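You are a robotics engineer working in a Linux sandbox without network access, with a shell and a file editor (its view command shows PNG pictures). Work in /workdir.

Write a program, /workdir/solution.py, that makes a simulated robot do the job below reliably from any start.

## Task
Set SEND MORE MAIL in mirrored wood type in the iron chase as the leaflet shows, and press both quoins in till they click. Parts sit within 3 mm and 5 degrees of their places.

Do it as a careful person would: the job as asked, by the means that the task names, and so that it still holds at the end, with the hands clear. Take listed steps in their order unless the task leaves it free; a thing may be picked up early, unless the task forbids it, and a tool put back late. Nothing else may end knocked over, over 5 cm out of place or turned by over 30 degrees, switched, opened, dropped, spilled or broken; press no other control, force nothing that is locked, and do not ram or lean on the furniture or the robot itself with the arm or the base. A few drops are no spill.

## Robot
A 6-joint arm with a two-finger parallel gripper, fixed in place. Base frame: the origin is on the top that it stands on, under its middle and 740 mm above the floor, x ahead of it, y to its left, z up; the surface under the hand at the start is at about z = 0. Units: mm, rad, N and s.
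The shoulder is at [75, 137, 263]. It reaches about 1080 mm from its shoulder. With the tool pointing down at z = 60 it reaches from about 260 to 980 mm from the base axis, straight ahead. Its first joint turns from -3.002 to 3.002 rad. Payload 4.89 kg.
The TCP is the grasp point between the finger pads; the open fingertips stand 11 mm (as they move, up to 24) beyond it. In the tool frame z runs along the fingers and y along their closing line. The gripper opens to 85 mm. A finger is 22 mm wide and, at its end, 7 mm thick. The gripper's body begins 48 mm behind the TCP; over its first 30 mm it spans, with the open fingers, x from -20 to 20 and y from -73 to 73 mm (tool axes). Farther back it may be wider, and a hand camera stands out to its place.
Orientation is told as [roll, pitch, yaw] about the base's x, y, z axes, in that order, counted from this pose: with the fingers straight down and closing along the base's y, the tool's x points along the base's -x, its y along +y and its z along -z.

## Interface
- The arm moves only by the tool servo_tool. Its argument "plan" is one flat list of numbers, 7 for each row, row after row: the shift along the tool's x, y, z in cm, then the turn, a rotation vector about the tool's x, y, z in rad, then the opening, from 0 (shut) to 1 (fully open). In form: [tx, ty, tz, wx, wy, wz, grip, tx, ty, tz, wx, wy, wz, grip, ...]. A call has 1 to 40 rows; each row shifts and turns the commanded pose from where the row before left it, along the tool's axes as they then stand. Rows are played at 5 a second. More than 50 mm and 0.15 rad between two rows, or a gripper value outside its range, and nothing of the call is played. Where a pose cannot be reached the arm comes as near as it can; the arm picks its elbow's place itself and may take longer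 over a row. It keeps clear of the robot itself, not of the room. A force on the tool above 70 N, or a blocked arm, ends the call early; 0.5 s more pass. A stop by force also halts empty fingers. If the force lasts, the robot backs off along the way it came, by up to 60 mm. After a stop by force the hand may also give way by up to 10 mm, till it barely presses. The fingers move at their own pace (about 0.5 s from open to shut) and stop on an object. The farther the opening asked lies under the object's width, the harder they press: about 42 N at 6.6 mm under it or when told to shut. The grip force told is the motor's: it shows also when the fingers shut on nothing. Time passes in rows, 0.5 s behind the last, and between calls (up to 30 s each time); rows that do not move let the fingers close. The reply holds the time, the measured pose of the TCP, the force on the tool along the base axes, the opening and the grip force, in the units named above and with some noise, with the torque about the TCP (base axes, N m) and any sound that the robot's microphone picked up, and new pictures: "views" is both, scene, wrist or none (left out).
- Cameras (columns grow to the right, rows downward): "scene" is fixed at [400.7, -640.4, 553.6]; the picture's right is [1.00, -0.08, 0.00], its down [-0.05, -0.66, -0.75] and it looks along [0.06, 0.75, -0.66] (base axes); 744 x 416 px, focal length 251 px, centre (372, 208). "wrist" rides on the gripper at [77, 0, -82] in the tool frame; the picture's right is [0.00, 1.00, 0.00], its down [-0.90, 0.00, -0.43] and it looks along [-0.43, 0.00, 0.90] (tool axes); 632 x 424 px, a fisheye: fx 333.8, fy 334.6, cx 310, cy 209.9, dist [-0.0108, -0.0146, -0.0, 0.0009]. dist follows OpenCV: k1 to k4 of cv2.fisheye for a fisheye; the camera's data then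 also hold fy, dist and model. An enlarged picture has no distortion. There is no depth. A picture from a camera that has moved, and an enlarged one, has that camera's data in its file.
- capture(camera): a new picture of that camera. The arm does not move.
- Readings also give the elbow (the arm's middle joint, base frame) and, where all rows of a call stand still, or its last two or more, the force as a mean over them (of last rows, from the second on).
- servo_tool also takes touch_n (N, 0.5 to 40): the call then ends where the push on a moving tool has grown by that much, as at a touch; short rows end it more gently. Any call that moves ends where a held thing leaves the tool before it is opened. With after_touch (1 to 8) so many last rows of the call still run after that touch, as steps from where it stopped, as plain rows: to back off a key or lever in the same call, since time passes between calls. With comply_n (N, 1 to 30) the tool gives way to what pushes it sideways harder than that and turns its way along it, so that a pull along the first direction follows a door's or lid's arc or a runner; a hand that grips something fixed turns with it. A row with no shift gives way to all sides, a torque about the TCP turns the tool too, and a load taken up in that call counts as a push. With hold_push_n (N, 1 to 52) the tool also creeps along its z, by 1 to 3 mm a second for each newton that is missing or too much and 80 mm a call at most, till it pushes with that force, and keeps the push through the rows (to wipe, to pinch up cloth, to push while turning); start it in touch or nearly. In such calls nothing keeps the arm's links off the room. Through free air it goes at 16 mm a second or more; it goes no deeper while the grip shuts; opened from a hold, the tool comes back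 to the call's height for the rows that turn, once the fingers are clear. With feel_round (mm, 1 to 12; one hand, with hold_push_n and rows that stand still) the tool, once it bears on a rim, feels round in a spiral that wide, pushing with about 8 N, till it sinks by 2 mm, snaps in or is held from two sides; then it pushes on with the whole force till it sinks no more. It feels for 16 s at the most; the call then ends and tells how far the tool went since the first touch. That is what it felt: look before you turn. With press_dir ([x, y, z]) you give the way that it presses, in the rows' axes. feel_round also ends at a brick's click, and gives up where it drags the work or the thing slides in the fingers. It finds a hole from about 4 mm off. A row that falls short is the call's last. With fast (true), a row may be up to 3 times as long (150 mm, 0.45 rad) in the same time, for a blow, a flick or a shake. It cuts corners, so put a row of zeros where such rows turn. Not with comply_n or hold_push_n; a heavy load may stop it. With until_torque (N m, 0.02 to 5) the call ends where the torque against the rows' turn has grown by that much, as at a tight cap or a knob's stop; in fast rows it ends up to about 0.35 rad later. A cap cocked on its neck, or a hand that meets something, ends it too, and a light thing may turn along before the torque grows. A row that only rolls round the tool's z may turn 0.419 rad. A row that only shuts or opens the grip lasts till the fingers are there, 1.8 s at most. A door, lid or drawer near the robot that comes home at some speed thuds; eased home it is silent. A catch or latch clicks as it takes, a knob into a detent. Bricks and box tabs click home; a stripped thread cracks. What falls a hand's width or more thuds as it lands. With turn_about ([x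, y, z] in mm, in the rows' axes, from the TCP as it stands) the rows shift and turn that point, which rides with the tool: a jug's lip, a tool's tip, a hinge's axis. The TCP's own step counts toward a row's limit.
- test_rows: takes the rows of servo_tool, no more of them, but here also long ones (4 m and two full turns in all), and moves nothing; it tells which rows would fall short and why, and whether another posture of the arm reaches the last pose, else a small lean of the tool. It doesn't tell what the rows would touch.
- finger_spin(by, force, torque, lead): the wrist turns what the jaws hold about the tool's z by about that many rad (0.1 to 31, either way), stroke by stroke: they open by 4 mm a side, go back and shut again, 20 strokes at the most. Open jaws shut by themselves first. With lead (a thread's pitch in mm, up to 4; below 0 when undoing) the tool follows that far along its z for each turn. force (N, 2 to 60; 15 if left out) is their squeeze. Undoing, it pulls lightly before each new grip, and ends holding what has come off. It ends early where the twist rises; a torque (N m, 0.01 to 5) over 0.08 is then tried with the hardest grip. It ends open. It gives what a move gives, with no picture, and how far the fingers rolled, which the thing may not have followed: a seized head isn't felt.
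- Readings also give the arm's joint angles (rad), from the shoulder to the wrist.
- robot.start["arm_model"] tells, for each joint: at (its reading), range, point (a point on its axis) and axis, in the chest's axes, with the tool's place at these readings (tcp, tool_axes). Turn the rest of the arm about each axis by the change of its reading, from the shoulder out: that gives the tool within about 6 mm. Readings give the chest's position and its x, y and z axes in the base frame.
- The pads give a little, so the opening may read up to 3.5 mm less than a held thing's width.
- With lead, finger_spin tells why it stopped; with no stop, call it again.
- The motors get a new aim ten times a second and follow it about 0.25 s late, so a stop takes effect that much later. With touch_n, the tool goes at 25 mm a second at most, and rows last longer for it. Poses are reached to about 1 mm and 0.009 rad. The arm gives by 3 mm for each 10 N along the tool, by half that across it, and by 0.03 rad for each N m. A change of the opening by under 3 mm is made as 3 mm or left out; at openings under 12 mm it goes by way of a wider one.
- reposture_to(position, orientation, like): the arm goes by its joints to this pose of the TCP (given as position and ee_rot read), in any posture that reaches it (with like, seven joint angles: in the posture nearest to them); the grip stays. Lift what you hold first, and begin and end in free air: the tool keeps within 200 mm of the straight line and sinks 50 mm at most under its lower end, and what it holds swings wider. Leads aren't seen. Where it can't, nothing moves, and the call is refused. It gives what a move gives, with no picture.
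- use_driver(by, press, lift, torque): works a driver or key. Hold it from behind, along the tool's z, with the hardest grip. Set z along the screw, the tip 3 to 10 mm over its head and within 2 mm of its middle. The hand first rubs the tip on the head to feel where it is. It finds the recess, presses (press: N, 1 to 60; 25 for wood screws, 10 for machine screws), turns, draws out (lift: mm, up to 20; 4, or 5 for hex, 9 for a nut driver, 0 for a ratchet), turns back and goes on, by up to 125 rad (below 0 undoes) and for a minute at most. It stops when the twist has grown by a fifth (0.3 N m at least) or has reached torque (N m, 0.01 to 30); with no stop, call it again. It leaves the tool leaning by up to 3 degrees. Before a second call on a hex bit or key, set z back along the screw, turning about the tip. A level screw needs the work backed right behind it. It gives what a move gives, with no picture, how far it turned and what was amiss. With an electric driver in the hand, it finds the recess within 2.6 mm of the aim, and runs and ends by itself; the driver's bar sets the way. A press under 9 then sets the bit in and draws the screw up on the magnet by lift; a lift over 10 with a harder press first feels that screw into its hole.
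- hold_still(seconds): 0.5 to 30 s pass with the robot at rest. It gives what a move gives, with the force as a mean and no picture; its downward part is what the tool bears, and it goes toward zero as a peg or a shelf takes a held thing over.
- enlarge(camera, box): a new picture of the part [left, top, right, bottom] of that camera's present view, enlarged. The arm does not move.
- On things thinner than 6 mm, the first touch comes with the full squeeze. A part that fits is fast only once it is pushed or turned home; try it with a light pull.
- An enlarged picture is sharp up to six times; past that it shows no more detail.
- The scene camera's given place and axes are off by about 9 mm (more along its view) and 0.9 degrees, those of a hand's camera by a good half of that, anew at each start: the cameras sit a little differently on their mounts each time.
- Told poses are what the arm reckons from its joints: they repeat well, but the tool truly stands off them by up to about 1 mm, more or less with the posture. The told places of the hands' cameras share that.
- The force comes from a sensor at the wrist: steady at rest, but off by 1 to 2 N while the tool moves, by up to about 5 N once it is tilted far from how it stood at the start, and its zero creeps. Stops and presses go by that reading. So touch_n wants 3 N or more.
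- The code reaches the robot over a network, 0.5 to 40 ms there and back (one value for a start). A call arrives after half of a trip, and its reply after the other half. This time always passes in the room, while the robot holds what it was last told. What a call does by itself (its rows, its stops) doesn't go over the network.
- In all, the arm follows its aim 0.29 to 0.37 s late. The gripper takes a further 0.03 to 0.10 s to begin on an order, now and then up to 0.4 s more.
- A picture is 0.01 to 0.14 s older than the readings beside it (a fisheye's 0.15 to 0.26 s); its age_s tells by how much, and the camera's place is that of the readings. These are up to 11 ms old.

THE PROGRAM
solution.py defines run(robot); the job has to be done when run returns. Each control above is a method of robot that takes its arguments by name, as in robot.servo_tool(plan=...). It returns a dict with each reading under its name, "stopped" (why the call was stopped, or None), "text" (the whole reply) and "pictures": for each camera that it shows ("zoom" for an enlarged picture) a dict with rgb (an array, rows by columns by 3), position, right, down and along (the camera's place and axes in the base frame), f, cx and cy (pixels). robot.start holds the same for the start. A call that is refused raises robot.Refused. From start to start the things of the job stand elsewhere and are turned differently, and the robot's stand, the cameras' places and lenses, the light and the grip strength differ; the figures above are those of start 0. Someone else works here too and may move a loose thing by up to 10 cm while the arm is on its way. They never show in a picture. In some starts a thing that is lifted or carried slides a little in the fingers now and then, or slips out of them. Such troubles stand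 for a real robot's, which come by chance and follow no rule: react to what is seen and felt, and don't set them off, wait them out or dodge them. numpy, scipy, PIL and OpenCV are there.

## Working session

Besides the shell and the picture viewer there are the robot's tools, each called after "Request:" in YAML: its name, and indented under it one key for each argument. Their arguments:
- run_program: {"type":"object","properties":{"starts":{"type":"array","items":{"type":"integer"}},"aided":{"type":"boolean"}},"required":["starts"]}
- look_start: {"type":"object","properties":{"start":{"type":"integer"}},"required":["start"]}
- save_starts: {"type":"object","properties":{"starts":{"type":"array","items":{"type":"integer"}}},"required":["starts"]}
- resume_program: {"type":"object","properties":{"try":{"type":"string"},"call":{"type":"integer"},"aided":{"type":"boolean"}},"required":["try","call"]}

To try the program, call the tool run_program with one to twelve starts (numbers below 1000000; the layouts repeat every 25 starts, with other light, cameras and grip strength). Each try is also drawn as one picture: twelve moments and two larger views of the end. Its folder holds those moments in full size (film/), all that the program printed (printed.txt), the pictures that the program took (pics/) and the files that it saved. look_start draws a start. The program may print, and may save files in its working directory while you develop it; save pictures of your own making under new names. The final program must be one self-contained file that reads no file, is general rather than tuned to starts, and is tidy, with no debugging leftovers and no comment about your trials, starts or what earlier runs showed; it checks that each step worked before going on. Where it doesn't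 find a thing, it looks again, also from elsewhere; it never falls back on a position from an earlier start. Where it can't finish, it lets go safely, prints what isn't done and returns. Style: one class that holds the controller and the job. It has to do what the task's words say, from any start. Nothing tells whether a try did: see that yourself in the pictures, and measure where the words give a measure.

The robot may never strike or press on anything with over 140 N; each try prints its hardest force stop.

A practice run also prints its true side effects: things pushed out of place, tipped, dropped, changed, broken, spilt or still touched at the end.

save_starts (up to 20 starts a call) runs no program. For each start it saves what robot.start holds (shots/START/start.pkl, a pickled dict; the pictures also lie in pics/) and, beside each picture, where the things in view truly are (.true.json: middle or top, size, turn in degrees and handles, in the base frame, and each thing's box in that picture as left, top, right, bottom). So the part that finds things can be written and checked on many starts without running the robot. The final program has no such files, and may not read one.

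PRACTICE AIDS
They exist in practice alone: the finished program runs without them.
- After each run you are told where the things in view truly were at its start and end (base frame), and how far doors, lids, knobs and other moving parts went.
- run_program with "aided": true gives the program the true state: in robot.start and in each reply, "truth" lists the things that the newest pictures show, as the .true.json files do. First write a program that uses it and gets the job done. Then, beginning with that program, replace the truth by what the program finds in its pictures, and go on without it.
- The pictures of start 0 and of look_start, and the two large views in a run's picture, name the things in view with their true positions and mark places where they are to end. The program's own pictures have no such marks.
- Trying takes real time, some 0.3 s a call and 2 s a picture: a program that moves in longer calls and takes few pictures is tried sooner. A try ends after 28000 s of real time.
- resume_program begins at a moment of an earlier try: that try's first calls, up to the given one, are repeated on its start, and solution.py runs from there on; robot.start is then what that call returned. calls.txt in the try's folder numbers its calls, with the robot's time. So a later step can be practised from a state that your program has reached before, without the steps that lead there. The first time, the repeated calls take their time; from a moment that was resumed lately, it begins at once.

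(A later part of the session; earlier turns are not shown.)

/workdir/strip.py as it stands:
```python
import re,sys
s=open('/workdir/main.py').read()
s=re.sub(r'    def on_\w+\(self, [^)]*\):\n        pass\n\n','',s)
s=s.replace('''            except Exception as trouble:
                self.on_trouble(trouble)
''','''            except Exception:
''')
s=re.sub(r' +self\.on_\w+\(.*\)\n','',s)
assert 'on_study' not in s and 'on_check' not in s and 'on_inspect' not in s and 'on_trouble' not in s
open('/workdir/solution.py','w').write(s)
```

```bash
cd /workdir && ls && wc -l src/* && cat build.sh && cat tails/drops2.py tails/full.py
```

```text
build.sh
data
dd.py
ds.py
dv.py
ed.py
fit0.py
he0.npy
lg.sh
lib0.py
lib1.py
main.py
mont.py
off.py
pics
q.py
rs.sh
runs
sd.py
shots
sim.py
solution.py
src
src_ctx3
src_ctx5a
src_ctx6a
src_ctx7a
src_ctx7b
src_ctx8a
st.py
start0
strip.py
t1.py
t10.py
t11.py
t12.py
t13.py
t14.py
t15.py
t16.py
t17.py
t18.py
t19.py
t2.py
t20.py
t21.py
t22.py
t23.py
t24.py
t25.py
t25b.py
t26.py
t27.py
t28.py
t29.py
t3.py
t30.py
t31.py
t32.py
t33.py
t34.py
t35.py
t36.py
t4.py
t5.py
t6.py
t7.py
t8.py
t9.py
tails
v
    48 src/00_head.py
    31 src/05_kit.py
   146 src/10_math.py
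   208 src/20_vision_math.py
   342 src/25_parts.py
   176 src/30_class.py
   421 src/40_survey.py
   319 src/50_handle.py
   383 src/60_set.py
     4 src/99_tail.py
  2078 total
#!/bin/bash
cat src/[0-9]*.py > main.py
if [ -z "$1" ]; then python3 strip.py; else cat main.py tails/dev.py $1 > solution.py; fi
import zlib
class DropSpy(Spy):
    """drops a part that is being set, on its way down or at the end of the carry"""
    due = None; held = None; drops = 0
    def servo_tool(s, **k):
        j, f = s.job, Spy.__getattr__(s, 'servo_tool')
        if j.held is not s.held:
            s.held = j.held; s.due = None
            if j.held is not None and j.held.grip.landing is None and s.rng.random() < (0.2 if j.held.kind.face else 0.45): s.due = s.rng.integers(1, 3)
        rows = np.array(k['plan']).reshape(-1, 7)
        if s.due is None: return f(**k)
        loc = j.local(np.array(j.reading['position']))
        if not (np.abs(loc[:2]) < INNER).all(): return f(**k)
        s.due -= 1
        if s.due > 0: return f(**k)
        s.due = None; s.drops += 1; shut = rows[0, 6]
        f(plan=([0.0] * 6 + [min(1, (j.held.opening + 9) / 85)]) * 3)
        d = f(plan=([0.0] * 6 + [shut]) * 3); d['stopped'] = 'the held thing left the tool'
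        j.say('INJECT', j.held.kind.name, j.local(np.array(d['position']))); return d
def run(robot):
    spy = DropSpy(robot); j = Dev(spy); spy.job = j; spy.cap = 1900; j.troubles = -20
    spy.rng = np.random.default_rng(zlib.crc32(robot.start['pictures']['scene']['rgb'].tobytes()) + 1)
    try: j.work()
    except Abort as e: print('ABORT', e)
    finally: j.state('end'); j.report(); print('drops', spy.drops)
def run(robot):
    j = start(robot)
    try: j.work()
    except Abort as e: print('ABORT', e)
    finally: j.state('end'); j.report()
```

```bash
cd /workdir && cat src/40_survey.py
```

```text
    # ------------------------------------------------------------------ looking

    def view_from(self, picture, on_hand=True):
        told = Rotation.from_matrix(np.array([picture["right"], picture["down"], picture["along"]]).T).as_matrix()
        view = Record(rgb=picture["rgb"].astype(np.float32), told=(np.array(picture["position"], float), told),
                      fx=picture["f"], fy=picture.get("fy", picture["f"]), cx=picture["cx"], cy=picture["cy"],
                      dist=picture.get("dist"), free=np.ones(picture["rgb"].shape[:2], bool))
        view = remounted(view, self.mount * on_hand)
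        if on_hand:
            position, axes = self.measured()
            view.free = clear_of_hand(view, position, axes, self.reading["opening"])
            if view.dist is not None:
                self.lens = Record(**{**vars(view), "told": ((view.told[0] - position) @ axes, axes.T @ told)})
        if self.tint is not None:
            view.tint = table_tint(view, self.tint)
        return view

    def look(self):
        return self.view_from(self.robot.capture(camera="wrist")["pictures"]["wrist"])

    def zoom(self, points, margin):
        """An enlarged view from the hand camera of some points and a margin round them."""
        position, axes = self.measured()
        lens = remounted(self.lens, self.mount)
        ring = margin * heading(np.arange(8) * PI / 4)
        pixels = project(lens, ((points[:, None] + ring).reshape(-1, 3) - position) @ axes)
        shape = np.array(lens.free.shape[::-1])
        size = np.clip(np.ptp(pixels, axis=0).max(), 70, shape).astype(int)
        corner = np.clip((pixels.min(axis=0) + pixels.max(axis=0) - size) / 2, 0, shape - size).astype(int)
        reply = self.robot.enlarge(camera="wrist", box=[*corner.tolist(), *(corner + size).tolist()])
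        return self.view_from(reply["pictures"]["zoom"])

    def in_sight(self, eyes, points):
        """Whether the lines from eyes to points pass the leaflet stands and the robot's foot."""
        steps = np.linspace(0.03, 1, 16)[:, None]
        samples = points[..., None, :] + steps * (eyes - points)[..., None, :]
        return np.minimum(self.stand_distance(samples), box_distance(samples, *ROBOT_FOOT)).min(axis=-1) > 5

    def vantages(self, target, distance, way=-UP):
        """Poses from which the hand camera sees a target, those that look the given way and lie near first."""
        grid = np.array(list(product((-0.75, -0.5, -0.25, 0, 0.25, 0.5, 0.75, 1.0), (-0.6, -0.3, 0, 0.3, 0.6),
                                     np.linspace(-2.6, 2.6, 14))))
        base = posture(unit(target * [1, 1, 0]) * max(np.linalg.norm(target), 400), TOOL_DOWN).angles[0]
        axes = axes_at(np.column_stack([np.full(len(grid), base), grid]))
        sight = axes @ [-np.sin(CAMERA_TILT - 0.2), 0, np.cos(CAMERA_TILT - 0.2)]
        eyes = target - distance * sight
        positions = eyes - axes @ CAMERA_PLACE
        good = (self.slack(positions, axes) > 12) & self.in_sight(eyes, np.broadcast_to(target, eyes.shape))
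        effort = np.abs(posture(positions, axes).angles - posture(self.position, self.axes).angles).sum(axis=1)
        cost = np.arccos(np.clip(sight @ way, -1, 1)) + 0.05 * effort + 0.1 * np.abs(grid[:, :2]).sum(axis=1)
        return [(positions[k], axes[k]) for k in np.argsort(cost) if good[k]]

    # ------------------------------------------------------------------ finding the chase and the leaflet

    def find_chase(self):
        """Looks for the chase from afar, and makes sure of it from above. Returns that view."""
        pictures = self.robot.start["pictures"]
        views = [self.view_from(pictures["scene"], on_hand=False), self.view_from(pictures["wrist"])]
        self.move(np.r_[self.position[:2], max(self.position[2], SURVEY_HEIGHT)])
        for bearing in (0.0, -0.8, 0.8, -1.5, 1.5, 0.0):
            guesses = [guess for view in views
                       for guess in chase_candidates(view, (350, 0), 2000, 4, np.arange(0, PI, PI / 30))[:2]]
            for score, centre, yaw in sorted(guesses, key=lambda guess: -guess[0]):
                if score < 0.1 or not 280 < np.linalg.norm(centre) < 1000:
                    continue
                view = self.look_from_above(centre)
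                for _, centre, yaw in chase_candidates(view, centre, 440, 2, yaw + np.linspace(-0.3, 0.3, 13))[:1]:
                    match = match_chase(view, Record(centre=centre, axes=spin(yaw)))
                    if match.score > 0.6:
                        self.chase = Record(centre=match.centre * [1, 1, 0], axes=match.axes)
                        return view
            views = [self.look_from_above(620 * heading(bearing))]
        raise RuntimeError("the chase was not found")

    def look_from_above(self, centre):
        """A view of a place on the table, from above anything that stands there."""
        radius = np.clip(np.linalg.norm(centre[:2]), 400, 720)
        self.travel(radius * unit(centre * [1, 1, 0]) + SURVEY_HEIGHT * UP, tool_axes(-centre))
        return self.look()

    def find_leaflet(self, view):
        """Finds the leaflet, and turns the chase's frame so that its y points there."""
        views = [view]
        poses = list(product(np.arange(-120, 121, 8), np.arange(112, 250, 6),
                             np.add.outer([0, PI], np.arange(-0.3, 0.31, 0.03)).ravel()))
        for attempt in range(4):
            behind = fit_stand(views, self.chase, poses)[1].axes[:, 1] * (-1) ** (attempt // 2)
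            position = self.chase.centre + (220 - 60 * (attempt % 2)) * behind + 520 * UP
            position[:2] *= np.clip(np.linalg.norm(position[:2]), 380, 700) / np.linalg.norm(position[:2])
            choices = np.array([tool_axes(spin(angle) @ -behind) for angle in (0, 0.5, -0.5, 1, -1)])
            self.travel(position, choices[self.slack(np.tile(position, (5, 1)), choices).clip(max=20).argmax()])
            views.append(self.look())
            score, stand = fit_stand(views[-2:], self.chase, poses)
            if score > 0.3:
                if dot(stand.centre - self.chase.centre, self.chase.axes[:, 1]) < 0:
                    self.chase.axes = self.chase.axes @ spin(PI)
                self.stands = [stand, self.rear_stand()]
                return
        raise RuntimeError("the leaflet was not found")

    def rear_stand(self):
        return Record(centre=self.in_chase(0, REAR_STAND_FOOT, 0), axes=self.chase.axes @ spin(PI))

    def look_at_stand(self, stand):
        """Corrects a stand's place from views of its face. Returns whether it was found."""
        poses = list(product(np.arange(-80, 81, 8), np.arange(-60, 61, 6), np.arange(-0.15, 0.16, 0.03)))
        outline = stand.centre + corners([STAND_HALF_WIDTH, 0, 0]) @ stand.axes.T
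        outline[::2] += stand.axes @ [0, STAND_LEAN, STAND_HEIGHT]
        lens = remounted(self.lens, self.mount)
        for distance in (480, 420, 540):
            choices = self.vantages(stand.centre + stand.axes @ [0, 30, 100], distance)
            choices = [(position, axes) for position, axes in choices
                       if dot(position + axes @ CAMERA_PLACE - stand.centre, stand.axes[:, 1]) < 100
                       and is_seen(lens, project(lens, (outline - position) @ axes)).all()]
            if self.travel_to_any(choices):
                score, found = fit_stand([self.look()], stand, poses)
                if score > 0.5:
                    stand.centre, stand.axes = found.centre, found.axes
                    return True
        return False

    def slide_stand(self, stand, shift):
        """Takes a stand by its top edge, slides it over the table, and looks where it has got to."""
        along, slope = stand.axes[:, 0], stand.axes @ STAND_SLOPE
        edge = stand.centre + stand.axes @ [0, STAND_LEAN, STAND_HEIGHT]
        self.opening = 45.0
        choices = [(edge + aside * along + HOVER * slope, np.column_stack([x, np.cross(x, slope), -slope]))
                   for aside, x in product((0, 50, -50, 100, -100, 150, -150), (along, -along))]
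        if not self.travel_to_any([(position, axes) for position, axes in choices if self.slack(
                position + np.outer(np.linspace(0, 1, 6), shift), np.tile(axes, (6, 1, 1))).min() > 5]):
            raise RuntimeError("the top of a leaflet stand cannot be reached")
        if not self.move(self.position - (HOVER - 4) * slope, step=5.0, touch_n=4.0):
            self.set_opening(0.0)
            self.rest(2)
            start = self.measured()[0]
            self.move(self.position + shift, step=5.0, touch_n=20.0)
            stand.centre = stand.centre + (self.measured()[0] - start) * [1, 1, 0]
            self.set_opening(45.0)
        self.move(self.position + HOVER * slope, step=15.0)
        self.look_at_stand(stand)

    def shoulder_room(self, stand):
        """The room that a stand leaves the shoulder, wherever the hand may have to go."""
        base = posture(self.chase.centre, TOOL_DOWN).angles[0]
        housing = SHOULDER + HOUSING_ASIDE * heading(base + PI / 2 + np.linspace(-1.4, 0.6, 60))
        return stand_distance(housing, stand).min() - HOUSING_RADIUS

    def make_room(self):
        """Slides the stands aside where the arm's shoulder would push them."""
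        for stand in self.stands:
            if stand is self.stands[0] or self.shoulder_room(stand) < 40:
                self.look_at_stand(stand)
            vars(stand).setdefault("home", stand.centre)
            for _ in range(3):
                if self.shoulder_room(stand) < 10:
                    shifts = np.outer(sorted(range(-150, 151, 2), key=abs), self.chase.axes[:, 0])
                    self.slide_stand(stand, shifts[np.argmax([self.shoulder_room(moved(stand, shift)) > 16
                                                              for shift in shifts])])

    def put_stands_back(self):
        for stand in self.stands:
            for _ in range(3):
                shift = (getattr(stand, "home", stand.centre) - stand.centre) * [1, 1, 0]
                if np.linalg.norm(shift) > 15:
                    self.slide_stand(stand, shift)

    def calibrate(self):
        """Finds the chase's exact place by touch, and the camera's mount from views of the chase."""
        if self.slack(self.in_chase(0, 0, 120)[None], self.hand_across_lines()[None], 0.0)[0] < 30:
            self.make_room()
        base = posture(self.chase.centre, TOOL_DOWN).angles[0]
        leans = [(0, 0), (0.45, 0), (0, -0.4), (0, 0), (0, 0.4), (-0.4, 0), (0, 0)]
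        self.opening = 0.0
        views, matches = [], []
        for lean, roll in zip(leans, np.linspace(-2.4, 2.4, 7)):
            axes = axes_at(np.r_[base, lean, roll])
            sight = axes @ [-np.sin(CAMERA_TILT - 0.2), 0, np.cos(CAMERA_TILT - 0.2)]
            places = self.chase.centre - np.outer([230, 270, 320, 380], sight) - axes @ CAMERA_PLACE
            room = self.slack(places, np.tile(axes, (4, 1, 1))).clip(max=25)
            if room.max() > 10 and self.travel_to_any([(places[room.argmax()], axes)]):
                view = self.zoom(self.in_chase(0, 0, BED) + corners(np.r_[OUTER, 10]) @ self.chase.axes.T, 20)
                match = match_chase(view, self.chase)
                if match.score > 0.55:
                    views.append(view)
                    matches.append(match)
        if len(views) < 3:
            raise RuntimeError("the chase was not seen well enough")
        _, self.chase, _ = fit_mount(views, matches, self.chase, trust=0.001)
        self.feel_chase()
        if not hasattr(self.stands[1], "home"):
            self.stands[1] = self.rear_stand()
        self.mount, _, misfit = fit_mount(views, matches, self.chase, trust=3.0)
        if misfit > 1.0:
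            raise RuntimeError("the camera and the fingers disagree about the chase")

    def feel_chase(self):
        """Corrects the chase's place by touching its bed and its walls."""
        axes = self.hand_across_lines()
        self.travel(self.in_chase(0, -30, BED + 38), axes)
        if not self.touch(-26 * UP):
            raise RuntimeError("the chase's bed was not felt")
        self.table = self.chase.centre[2] = self.reading["position"][2] - tip_reach(0) - BED
        felt = []
        for x, y, way in ((50, -72, (1, 0)), (-50, -72, (-1, 0)), (0, -72, (0, -1)),
                          (50, 68, (1, 0)), (-50, 68, (-1, 0)), (0, 72, (0, 1))):
            way = self.chase.axes[:, :2] @ way
            self.move(self.in_chase(x, y, BED + 28))
            if not self.touch(13 * way):
                raise RuntimeError("a wall of the chase was not felt")
            felt.append(dot(self.measured()[0] - self.chase.centre, way))
            self.move(self.position - 4 * way)
        self.move(self.position + 60 * UP)
        near, far = (felt[0] - felt[1]) / 2, (felt[3] - felt[4]) / 2
        self.chase = Record(centre=self.in_chase((near + far) / 2, (felt[5] - felt[2]) / 2, 0),
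                            axes=self.chase.axes @ spin((near - far) / 140))

    def hand_across_lines(self):
        """The upright hand that closes across the lines of type and has most room at the head of the chase."""
        choices = np.array([tool_axes(sign * self.chase.axes[:, 0]) for sign in (1, -1)])
        places = np.tile(self.in_chase(0, 75, 60), (2, 1))
        room = self.slack(places, choices, 0.0).clip(max=10)
        return choices[np.argmax(room - np.abs(posture(places, choices).angles[:, 3]))]

    def get_bearings(self):
        """Finds the chase and the leaflet, and takes the table's tint from in front of the chase."""
        above = self.find_chase()
        self.find_leaflet(above)
        angles = np.linspace(PI, 2 * PI, 60)
        ring = self.chase.centre + np.concatenate([r * heading(angles) for r in (150, 180, 210)]) @ self.chase.axes.T
        pixels = project(above, ring)
        self.tint = np.median(tint_of(sample(cv2.blur(above.rgb, (5, 5)), pixels[is_seen(above, pixels)])), axis=0)

    # ------------------------------------------------------------------ finding the parts

    def find_parts(self):
        """Looks over the table till all the parts are known, or all of it is seen."""
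        for view in self.table_views(self.chase.centre):
            for place, half in self.patches(view):
                self.examine(place, half)
            if not any(map(self.is_missing, KINDS.values())):
                return

    def is_missing(self, kind):
        """Whether fewer parts of a kind are known than the forme takes."""
        return sum(part.kind is kind for part in self.known()) < sum(slot.kind is kind for slot in SLOTS)

    def check_surplus(self):
        """Looks closely at the parts of which more are known than the forme takes."""
        surplus = Counter(part.kind.name for part in self.known()) - Counter(slot.kind.name for slot in SLOTS)
        for part in [part for part in self.loose if part.kind.name in surplus]:
            if self.travel_to_any(self.vantages(part.centre, 150 + part.kind.radius)):
                self.look_again(part)

    def table_views(self, around):
        """Looks over the table view by view, beginning round a place."""
        spots = level_grid(self.in_chase(0, -20, 15), yaw_of(self.chase.axes), (1450, 900), 50).reshape(-1, 3)
        radius = np.linalg.norm(spots, axis=1)
        spots = spots[(radius > 190) & (radius < 1220) & (self.stand_distance(spots) > 15)]
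        worth = np.exp(-np.linalg.norm(spots - around, axis=1) / 200)
        nearness = np.exp(-(np.linalg.norm(spots[:, None] - spots, axis=-1) / 200) ** 2)
        self.opening = FULL_OPENING
        for _ in range(24):
            if worth.max() < 0.015:
                return
            target = np.argmax(np.where(worth > 0, nearness @ worth, 0))
            worth[nearness[target] > 0.9] = 0
            if self.travel_to_any(self.vantages(spots[target], 430)):
                view = self.look()
                yield view
                patches = spots[:, None] + 55 * heading(np.arange(4) * PI / 2)
                steep = np.linalg.norm((spots - view.position)[:, :2], axis=1) < 0.95 * view.position[2]
                worth[is_seen(view, project(view, patches)).all(axis=1) & steep
                      & self.in_sight(np.broadcast_to(view.position, spots.shape), spots)] = 0

    def shows(self, view, part):
        """Whether a view holds the whole of a part."""
        points = outline_of(part) + 4 * np.sign(part.kind.outline) * (np.abs(part.axes[2]) < 0.7) @ part.axes.T
        eyes = np.broadcast_to(view.position, points.shape)
        return is_seen(view, project(view, points)).all() and self.in_sight(eyes, points + 8 * UP).all()

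    def patches(self, view):
        """Forgets the loose parts that a view shows to be gone. Returns the middles and half sizes of the
        coloured patches in it that no known part accounts for."""
        height = view.position[2] - self.table
        canvas = make_canvas(view, np.r_[view.position[:2], self.table + 10], 2.8 * height, max(1.0, height / 240))
        coloured = canvas.matches["coloured"] > 0
        for part in self.loose:
            if self.shows(view, part) and np.linalg.norm((part.centre - view.position)[:2]) < 1.1 * height:
                covered = silhouette(canvas, points_of(part), 0)
                if (coloured & covered).sum() < (0.08 if part.kind.name == "quoin" else 0.4) * covered.sum():
                    self.forget(part)
        new = coloured & self.searchable(canvas)
        for part in self.known():
            new &= ~silhouette(canvas, points_of(part), 3 + height / 120)
        new = cv2.morphologyEx(new.astype(np.uint8), cv2.MORPH_OPEN, np.ones((int(5 / canvas.step),) * 2))
        blobs = cv2.connectedComponentsWithStats(new)[2][1:]
        blobs = blobs[(blobs[:, 4] * canvas.step ** 2 > 70) & (blobs[:, 4] * canvas.step ** 2 < 9000)]
        firsts, sizes = (np.c_[blobs[:, k:k + 2], np.zeros(len(blobs))] * canvas.step for k in (0, 2))
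        return list(zip(canvas.corner + firsts + sizes / 2, sizes / 2))

    def searchable(self, canvas):
        """The places of a canvas where parts may lie: on the table and not behind the leaflet."""
        span = (np.arange(len(canvas.seen)) * canvas.step)[4::8]
        points = canvas.corner + span[:, None] * [1, 0, 0] + span[:, None, None] * np.array([0, 1, 0])
        local = self.local(points)
        clear = self.in_sight(np.broadcast_to(canvas.eye, points.shape), points + 8 * UP)
        clear &= (local[..., 1] < 420) & (np.linalg.norm(local, axis=-1) < 680)
        clear &= np.linalg.norm((points - canvas.eye)[..., :2], axis=-1) < 1.4 * canvas.eye[2]
        in_chase = (np.abs(local[..., :2]) < PLATE + 12).all(axis=-1)
        clear, in_chase = (cv2.resize(mask.astype(np.uint8), canvas.seen.shape) > 0 for mask in (clear, in_chase))
        top = ((canvas.matches["table"] > 0.3) | in_chase) & clear
        _, labels, blobs, _ = cv2.connectedComponentsWithStats(cv2.erode(top.astype(np.uint8), np.ones((5, 5))))
        table = np.zeros(top.shape, np.uint8)
        if len(blobs) > 1:
            largest = labels == 1 + blobs[1:, 4].argmax()
            cv2.fillConvexPoly(table, cv2.convexHull(cv2.findNonZero(largest.astype(np.uint8))), 1)
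        return clear & (table > 0) & ~(in_chase & (canvas.matches["dark"] > 0) & (canvas.matches["grey"] > -1))

    def close_up(self, place, reach):
        """An enlarged view round a place, and its canvas without the chase's iron and the parts that are known."""
        view = self.zoom(place + corners([reach, reach, 0]), 32)
        canvas = make_canvas(view, place, 2 * reach + 90, FINE_STEP)
        chase = np.concatenate([corners(np.r_[PLATE, BED]), corners(np.r_[OUTER, RIM])]).clip([-np.inf, -np.inf, 0])
        iron = silhouette(canvas, self.chase.centre + chase @ self.chase.axes.T, 1.5)
        canvas.matches["steel"][iron] = canvas.matches["steel"][iron].clip(max=0.25)
        near = [part for part in self.known() if np.linalg.norm(part.centre - place) < part.kind.radius + reach + 60]
        for part, found in [(part, refine_lying(canvas, part, 0.8)) for part in near]:
            if found.score > 0.4 * seen_area(canvas, found):
                erase(canvas, found)
        return view, canvas

    def floor_at(self, place):
        return self.table + BED * (np.abs(self.local(place)[:2]) < OUTER).all()

    def examine(self, place, half):
        """Identifies the parts that lie in a patch of the table as they were laid out."""
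        view, canvas = self.close_up(place, half.max())
        for _ in range(3):
            part = identify(canvas, place, max(18.0, half.max() - 8), self.floor_at(place), KINDS.values(), usual_rests)
            if part is None or part.quality < 0.5:
                return
            if self.shows(view, part) and not is_fragment(canvas, part):
                self.note(part)
            erase(canvas, part)

    def look_for(self, kind, around):
        """Searches for a part that may lie any way up, beginning round a place."""
        studied = []
        for view in self.table_views(around):
            guesses, likeliest = [], [] if studied else [(np.r_[around[:2], self.table + 10], np.full(3, 40.0))]
            for place, half in likeliest + self.patches(view):
                canvas, floor = self.close_up(place, half.max())[1], self.floor_at(place)
                guess, other = (identify(canvas, place, max(18.0, half.max() - 8), floor, *choices)
                                for choices in (([kind], all_rests), (KINDS.values(), usual_rests)))
                if other and other.kind is not kind and other.quality > 0.7 and best_of([guess, other]) is other:
                    if not is_fragment(canvas, other) and (floor == self.table or self.is_missing(other.kind)):
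                        self.note(other)
                elif guess and guess.quality > 0.25 and not is_fragment(canvas, guess):
                    guesses.append(guess)
            for guess in sorted(guesses, key=lambda guess: -guess.score)[:3]:
                if all(np.linalg.norm(guess.centre - place) > 20 for place in studied):
                    studied.append(guess.centre)
                    if self.study(guess):
                        return
            studied.append(np.full(3, np.inf))

    def study(self, guess):
        """Finds how a part lies from views from three sides and from above. Returns whether it is there."""
        place, radius, canvases = np.r_[guess.centre[:2], self.table + 14], guess.kind.radius, []
        for side in [*heading(yaw_of(self.chase.axes) + np.radians([90, 210, 330])), 0 * UP]:
            if self.travel_to_any(self.vantages(place, 190 + radius, unit(0.5 * side - UP))):
                canvas = self.close_up(place, radius)[1]
                canvas.matches["pale"] = np.maximum(canvas.matches["pale"], canvas.matches["wood"].clip(max=0.0))
                canvases.append(canvas)
        part = fit_freely(canvases, place, guess.kind, self.floor_at(place)) if len(canvases) > 1 else None
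        self.on_study(canvases, guess, part)
        if part is not None and part.quality > 0.35 and not all(is_fragment(canvas, part) for canvas in canvases):
            part.studied = True
            self.note(part)
            return True
        return False

    def on_study(self, *arguments):
        pass

    def forget(self, part):
        self.loose = [other for other in self.loose if other is not part]

    def note(self, part):
        """Takes a part into the list of loose ones, in place of any that it overlaps."""
        inner = part.centre + 0.7 * np.vstack([part.kind.outline, np.zeros(3)]) @ part.axes.T
        self.loose = [other for other in self.loose if box_distance(inner, *boxes_of(other)[0]).min() > 0] + [part]
        self.spread.append(part.centre[:2])

    def lose(self, part, reason):
        """Gives up what is known of a part, so that it is looked for anew."""
        self.forget(part)
        self.lost = part
        raise RuntimeError(f"the {part.kind.name} {reason}")

    def look_again(self, part):
        """The part as it lies now, seen from close by."""
        view, on_end = self.zoom(points_of(part), 14), np.ptp(points_of(part)[:, 2]) > 60
        canvas = make_canvas(view, part.centre, 2 * part.kind.radius + 70, FINE_STEP, view.axes if on_end else None)
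        if part.kind.name in BLANKS:                    # in the hand's shadow, one wood passes for another
            material = BLANKS[part.kind.name][1]
            canvas.matches[material] = np.maximum(canvas.matches[material], canvas.matches["coloured"].clip(max=0.45))
        if on_end:                                      # from the side, it is hard to tell how far off it stands
            found = refine([canvas], part, [unit(np.cross(UP, part.centre - view.position))], [], reach=3.2)
        else:
            found = refine_lying(canvas, part, reach=3.2)
        if part.kind.face and part.axes[2, 2] > 0.9:
            found = reread(canvas, found)
        if found.score < 0.35 * seen_area(canvas, found) or np.linalg.norm(found.centre - part.centre) > 12:
            if not getattr(part, "studied", False):
                self.lose(part, "is no longer where it was")
            found = moved(part)
        found.studied = False
        self.forget(part)
        self.note(found)
        return found
```

```bash
cd /workdir && cat src/60_set.py
```

```text
    # ------------------------------------------------------------------ setting parts in the chase

    def hold_at(self, x, y, bottom):
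        """Where the hand has to be for the held part to be above a place in the chase."""
        return self.in_chase(x, y, bottom + self.held.kind.half[2]) - self.axes @ self.held.centre

    def carry_to(self, x, y, axes):
        """Carries the held part to above a place in the chase, round what is set rather than over it."""
        place = self.in_chase(x, y, TYPE_TOP + 12 + self.held.kind.half[2]) - axes @ self.held.centre
        start = self.local(self.held_part().centre)
        if self.forme and start[1] > y + 30 and abs(start[0]) > OUTER[0]:
            beside = np.sign(start[0]) * (INNER[0] + self.held.kind.radius)
            self.travel_to_any([(place + (beside - x) * self.chase.axes[:, 0], axes)])
            self.check_held()
        self.travel(place, axes)
        self.check_held()

    def push(self, x, start, end, tips, astride=False):
        """Pushes towards the chase's head with the shut fingers' back, or with the sides of the spread ones.

        Fingers that come down on the part itself draw it along by its top instead.
        Returns where the leading face met resistance, or None.
        """
        along, choices = self.chase.axes[:, 1], []
        self.opening, lead = (60.0, PAD_HALF_WIDTH) if astride else (0.0, FINGERTIP)
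        position = self.in_chase(x, start - lead, tips + tip_reach(self.opening))
        above = position + (TYPE_TOP + 8 - tips) * UP
        for sign in (1, -1):
            axes = tool_axes(sign * self.chase.axes[:, int(astride)])
            places = np.array([position, above, position + 30 * UP + (end - start) * along])
            room = self.slack(places, np.tile(axes, (3, 1, 1))).clip(max=[0, 4, 4]).sum()
            roll = abs(posture(position, axes).angles[3] - posture(self.position, self.axes).angles[3])
            choices.append((room - 0.3 * roll, axes))
        self.travel(above, max(choices, key=lambda choice: choice[0])[1])
        met = None
        if self.move(position, step=4.0, touch_n=4.0):
            self.move(self.position - UP)
            self.move(self.position + 12 * along, step=4.0, touch_n=6.0)
        else:
            if self.move(self.position + (end - start) * along, step=2.0, touch_n=4.0):
                met = start + dot(self.measured()[0] - position, along)
            self.move(self.position - 3 * along)
        self.move(np.r_[self.position[:2], above[2]])
        return met

    def push_up(self, slot):
        """Pushes a part towards the chase's head. Returns how far short of its slot it was felt to stop, or None."""
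        kind = slot.kind
        x, y, _ = self.local(self.forme[slot.number].centre)
        bump = (FINGER - FINGERTIP) * bool(kind.face)       # type stands high enough to meet the finger's thick part
        start = max(y - kind.half[1] - bump - 3.5, 2 * FINGERTIP + 2 - INNER[1])
        home = slot.centre[1] - kind.half[1] - bump
        if kind.name == "reglet":
            met = self.push(x, start, home + 7, BED + 2, astride=True)
        else:
            limit = INNER[0] - PAD_HALF_WIDTH - 2.5
            met = self.push(np.clip(x + setting_way(kind).tips[0], -limit, limit), start, home + 7, RIM - 4.7)
        return None if met is None else home - met

    def nudge(self, slot, x, y=0.0):
        """Slides a part in the chase with the fingertips on its top."""
        part, shift = self.forme[slot.number], self.chase.axes @ [x, y, 0]
        pose = self.dragging_pose(part, self.fingertip_poses(part), shift)
        if pose is not None:
            self.drag(pose, shift)

    def set_in_line(self, slot, axes):
        """Lowers the held part at the foot of the chase, and stands it short of its slot against its neighbour."""
        x, y = slot.centre[0] - 6, slot.centre[1] - setting_way(slot.kind).short
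        self.carry_to(x, min(y, -43.0), axes)
        self.move(self.position - (TYPE_TOP + 7 - BED) * UP, step=5.0, touch_n=3.0) or self.touch(-8 * UP)
        self.check_held()
        if self.local(self.held_part().centre)[2] > slot.centre[2] + 8:
            raise RuntimeError(f"the {slot.kind.name} does not go down to the bed")
        self.move(self.position + 1.5 * UP)
        short = y - self.local(self.held_part().centre)[1]
        if short > 1 and self.move(self.position + short * self.chase.axes[:, 1], step=5.0, touch_n=5.0):
            self.check_held()
            raise RuntimeError(f"something is in the way of the {slot.kind.name}")
        self.touch(14 * self.chase.axes[:, 0])
        return self.release(5)

    def set_in_gap(self, slot, axes):
        """Lowers the held part into its gap as far as the fingers can go, feeling for the way, and lets it down."""
        way, name = setting_way(slot.kind), slot.kind.name
        x, y = slot.centre[0], slot.centre[1] - way.short
        tips = way.tips[2] + slot.kind.half[2]
        depth = max(RIM + 1.5 - tips, BED + 4)
        self.carry_to(x, y, axes)
        for aside in (0, -1, 1, -2, 2, -3, 3):
            place = (x, y + aside) if name == "quoin" else (x + aside, y)
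            self.move(self.hold_at(*place, TYPE_TOP + 8))
            self.move(self.hold_at(*place, TYPE_TOP + 2 if name == "side strip" else RIM + 4))
            self.move(self.hold_at(*place, depth), step=2.0, touch_n=3.0)
            self.check_held()
            if self.local(self.held_part().centre)[2] - slot.kind.half[2] < depth + 5:
                return self.release(4)
            self.move(self.position + 8 * UP)
        raise RuntimeError(f"the {name} does not go into its gap")

    def in_slot(self, slot):
        return Record(kind=slot.kind, centre=self.in_chase(*slot.centre), axes=self.chase.axes)

    def offset(self, part, slot):
        """How far a part is off its slot, along and across the lines."""
        return (self.local(part.centre) - slot.centre)[:2]

    def is_boxed_in(self, slot):
        """Whether other parts are set between a slot and the chase's foot, or it lies at the foot itself."""
        return slot.kind.name == "quoin" or any(
            SLOTS[number].centre[1] < slot.centre[1] - slot.kind.half[1]
            and abs(SLOTS[number].centre[0] - slot.centre[0]) < SLOTS[number].kind.half[0] + slot.kind.half[0] - 1
            for number in self.forme)

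    def misplacement(self, part, slot):
        """How badly a part sits: aside, short of its slot, or askew, as far as there is room for that."""
        x, y = self.offset(part, slot)
        askew = abs(yaw_of(self.chase.axes.T @ part.axes)) / 0.03
        return abs(x) if self.is_boxed_in(slot) else max(abs(x), -y - 0.5, askew)

    def inspect(self, slot):
        """Looks at a slot from above. Returns the part that is there, or None."""
        expected = self.in_slot(slot)
        distance = 120 + 1.2 * slot.kind.radius
        near = expected.centre + (distance - 82) * UP - 55 * self.axes[:, 0], self.axes
        suits = self.axes[2, 2] < -0.99 and self.slack(*stack([near]))[0] > 5
        if not self.travel_to_any([near] if suits else self.vantages(expected.centre, distance + 30)):
            raise RuntimeError("there is no place to look into the chase from")
        view = self.zoom(points_of(expected), 20)
        canvas = self.forme_canvas(view, expected.centre + 8 * UP, 2 * slot.kind.radius + 60)
        found = refine_lying(canvas, expected, reach=3.2, tops_only=True)
        self.on_inspect(view, canvas, expected, found)
        return found if is_there(found) else None

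    def forme_canvas(self, view, centre, size):
        """A canvas of the forme, in which wood that lies low is shaded and tinged by the type round it."""
        canvas = make_canvas(view, centre, size, FINE_STEP, self.chase.axes @ spin(0.3))
        canvas.matches["pale"] = np.maximum(canvas.matches["pale"], canvas.matches["wood"].clip(max=0.6))
        canvas.matches["red"] = np.maximum(canvas.matches["red"], canvas.matches["dark"].clip(max=0.0))
        return canvas

    def on_inspect(self, *arguments):
        pass

    def settle(self, slot, short=None):
        """Makes sure that a part sits in its slot, and nudges it there. One that stays far off counts as astray."""
        for tolerance in (1.6, 2.0, 2.5, FAR_OFF):
            part = self.inspect(slot)
            if part is None:
                break
            self.forme[slot.number] = part
            if max(self.misplacement(part, slot), short or 0.0) < tolerance:
                return
            x = self.offset(part, slot)[0]
            if abs(x) >= tolerance:
                self.nudge(slot, -x - np.sign(x) * (slot.kind.name != "quoin"))
            if not self.is_boxed_in(slot):
                short = self.push_up(slot)
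        self.unset(slot, "does not sit in its slot")

    def unset(self, slot, reason):
        """Gives up on a part where it sits, so that it is looked at anew and set again."""
        self.lose(Record(**vars(self.forme.pop(slot.number)), stuck=True), reason)

    def settle_by_touch(self, slot):
        """Like settle(), for the foot strip, which is hard to see on the dark bed."""
        self.forme[slot.number] = self.in_slot(slot)
        for _ in range(5):
            short = self.push_up(slot)
            if short is not None and abs(short) < 2.6:
                return
        self.unset(slot, "does not lie against the type")

    def seat(self, slot):
        """Brings a part that stands on the bed short of its slot home."""
        if slot.kind.name == "foot strip":
            self.settle_by_touch(slot)
        else:
            self.settle(slot, None if self.is_boxed_in(slot) else self.push_up(slot))

    def set_part(self, slot):
        """Sets the held part in its slot."""
        name, axes, clicks = slot.kind.name, self.held.grip.end[1], self.clicks
        part = self.set_in_gap(slot, axes) if name == "quoin" or "strip" in name else self.set_in_line(slot, axes)
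        self.forme[slot.number] = resting(part.kind, levelled(part.axes), part.centre, self.table + BED)
        self.move(np.r_[self.position[:2], self.table + TYPE_TOP + 12 + tip_reach(0)], step=10.0)
        self.seat(slot)
        if name == "quoin" and self.clicks > clicks:
            self.locked.add(slot.number)

    def doubtful_slots(self):
        """Looks over all that is set. Returns the slots whose parts seem to be out of place."""
        if not self.travel_to_any(self.vantages(self.in_chase(0, 0, RIM), 270)):
            raise RuntimeError("there is no place to look at the forme from")
        view = self.zoom(self.in_chase(0, 0, RIM) + corners(np.r_[INNER, 5]) @ self.chase.axes.T, 12)
        canvas, doubtful = self.forme_canvas(view, self.in_chase(0, 0, RIM), 270), []
        for slot in [SLOTS[number] for number in sorted(self.forme) if SLOTS[number].kind.name != "foot strip"]:
            found = refine_lying(canvas, self.in_slot(slot), tops_only=True)
            self.on_check(view, slot, found)
            x, y = self.offset(found, slot)
            if not is_there(found) or abs(x) > 2.4 or y < -FAR_OFF and not self.is_boxed_in(slot):
                doubtful.append(slot)
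        return doubtful

    def tidy_forme(self):
        for slot in self.doubtful_slots():
            self.settle(slot)

    def confirm_forme(self):
        """Looks at the locked forme, and touches it no more."""
        for slot in self.doubtful_slots():
            part = self.inspect(slot)
            if part is None or self.misplacement(part, slot) > 3.0:
                raise RuntimeError(f"the {slot.kind.name} seems to be out of place in the locked forme")

    def on_check(self, *arguments):
        pass

    def press_quoin(self, slot):
        """Presses a quoin straight down, harder and harder, till it clicks. One that does not is set anew."""
        quoin = self.forme[slot.number]
        pose = self.dragging_pose(quoin, self.fingertip_poses(quoin), np.zeros(3))
        if pose is None:
            raise RuntimeError("a quoin cannot be reached")
        self.opening = 0.0
        self.travel(pose[0] + LIFT * UP, pose[1])
        self.move(pose[0] + 9 * UP)
        self.rest(2)
        clicks, zero, depth = self.clicks, np.array(self.reading["ft_force"]), 0.0
        self.touch(-11 * UP)
        while self.clicks == clicks and self.reading["ft_force"][2] - zero[2] < PRESS_FORCE and depth < 40:
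            self.move(self.position + 0.15 * (self.reading["ft_force"] - zero) * [1, 1, 0] - 1.8 * UP)
            depth += 1.8
        self.move(self.position + (depth + LIFT) * UP, step=10.0)
        if self.clicks == clicks:
            self.unset(slot, "did not click")
        self.locked.add(slot.number)

    # ------------------------------------------------------------------ the job

    def advance(self, slot):
        """Takes the next step towards filling a slot."""
        parts = [part for part in self.loose if part.kind is slot.kind]
        if self.held is not None:
            self.lay_down(*(self.landing(self.held, self.held.grip) or self.held.origin))
        elif self.lost is not None:
            lost, self.lost = self.lost, None
            near = lost.kind is slot.kind and np.abs(self.offset(lost, slot)).max() < 30 and not hasattr(lost, "stuck")
            if self.is_missing(lost.kind) and not (near and self.fell_into_line(slot)):
                self.look_for(lost.kind, lost.centre)
        elif not parts:
            self.check_surplus()
            if self.is_missing(slot.kind) and not self.fell_into_line(slot):
                self.look_for(slot.kind, self.chase.centre)
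        else:
            self.bring_on(parts[-1], slot)

    def bring_on(self, part, slot):
        """Sets a loose part, or brings it to where and how it has to lie for that."""
        self.attempts += 1
        grip = self.choose_grip(part) if self.attempts % 4 else None      # three vain attempts call for a change
        if grip is None and self.is_in_line(part, slot):
            self.forget(part)
            self.forme[slot.number] = part
            self.seat(slot)
        elif grip is None:
            self.drag_free(part)
        elif not self.pick(part, grip):
            return
        elif grip.landing is None:
            self.set_part(slot)
        else:
            self.lay_down(*grip.landing)

    def is_in_line(self, part, slot):
        """Whether a loose part stands on the bed so that it can be pushed into its slot."""
        x, y, z = self.local(part.centre) - slot.centre
        turned = min(np.linalg.norm(turn_vector(self.chase.axes.T @ part.axes @ alike)) for alike in part.kind.alike)
        return not is_askew(part) and turned < 0.25 and abs(x) < 16 and -40 < y < 4 and z < 2

    def fell_into_line(self, slot):
        """Seats a part that turns out to stand on the bed in line with its slot. Returns whether there is one."""
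        found = self.inspect(slot)
        if found is None or found.quality < 0.55 or not self.is_in_line(found, slot) or not self.lies_flat(found):
            return False
        self.forme[slot.number] = found
        self.seat(slot)
        return True

    def lies_flat(self, part):
        """Feels on both halves of a part whether it is there, and no higher than it should be."""
        poses, axis = self.fingertip_poses(part), part.kind.half.argmax()
        if not len(poses.spots):
            return False
        self.opening = 0.0
        for side in (0.4, -0.4):
            best = np.argmin(poses.effort + np.abs(poses.spots @ part.axes[:, axis] - side * part.kind.half[axis]))
            self.travel(poses.positions[best] + LIFT * UP, poses.axes[best])
            self.move(poses.positions[best] + 9 * UP, step=5.0, touch_n=3.0) or self.touch(-14 * UP)
            height = self.measured()[0][2] - poses.positions[best][2]
            self.move(self.position + LIFT * UP)
            if not -2.0 < height < 2.8:
                return False
        return True

    def get_clear(self):
        """Lifts the hand out of whatever it is among, and takes note if it has lost its part."""
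        self.rest(3)
        try:
            self.check_held()
        except RuntimeError:
            pass
        for _ in range(4):
            if self.slack(self.position[None], self.axes[None])[0] > 8 or self.position[2] > self.table + 130:
                break
            self.move(self.position + 20 * (UP if self.held else unit(UP - self.axes[:, 2])), step=10.0)

    def persist(self, step, *arguments, times=3):
        """Does a step, and begins it anew after a mishap."""
        for attempt in range(1, times + 1):
            try:
                return step(*arguments)
            except Exception as trouble:
                self.on_trouble(trouble)
                self.get_clear()
                if attempt == times:
                    raise

    def on_trouble(self, trouble):
        pass

    def fill(self, slot):
        """Fetches a part for a slot, turns it upright if need be, and sets it."""
        for _ in range(8):
            if slot.number in self.forme:
                return
            self.advance(slot)
        if slot.number not in self.forme:
            raise RuntimeError(f"the {slot.kind.name} could not be set")

    def compose(self):
        """Sets what is not yet set in the leaflet's order, checks it, and presses the quoins home."""
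        for slot in SLOTS:
            if slot.number not in self.forme:
                self.persist(self.fill, slot, times=8)
                if slot.number in LINE_ENDS:
                    self.nudge(slot, 3.5)
                    self.tidy_forme()
        if not self.locked:
            self.tidy_forme()
        for slot in SLOTS:
            if slot.kind.name == "quoin" and slot.number not in self.locked:
                self.press_quoin(slot)

    def let_go(self):
        """Lowers a part that is still held onto whatever lies under it, and leaves it there."""
        if self.held is not None:
            self.move(self.position - (points_of(self.held_part())[:, 2].min() - self.table + 2) * UP,
                      step=4.0, touch_n=3.0)
            self.release(10)
            self.move(self.position - HOVER * self.axes[:, 2], step=15.0)

    def withdraw(self):
        """Lifts the hand clear of everything."""
        self.get_clear()
        self.travel_to_any([(np.r_[self.position[:2], max(self.position[2], height)], self.axes)
                            for height in (250, 180, 120)])

    def work(self):
        """Does the job, or as much of it as it can."""
        job = self.get_bearings, self.calibrate, self.make_room, self.find_parts, self.compose, self.confirm_forme
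        for steps in (job, [self.let_go], [self.put_stands_back], [self.withdraw]):
            try:
                for step in steps:
                    self.persist(step)
            except Exception as trouble:
                print(f"Not done: {trouble}.")
        unset = [slot.kind.name for slot in SLOTS if slot.number not in self.forme]
        if unset or len(self.locked) < 2:
            print(f"Not set: {', '.join(unset) or 'nothing'}. Quoins pressed home: {len(self.locked)} of 2.")
        else:
            print("The forme is set, and both quoins have clicked home.")
```

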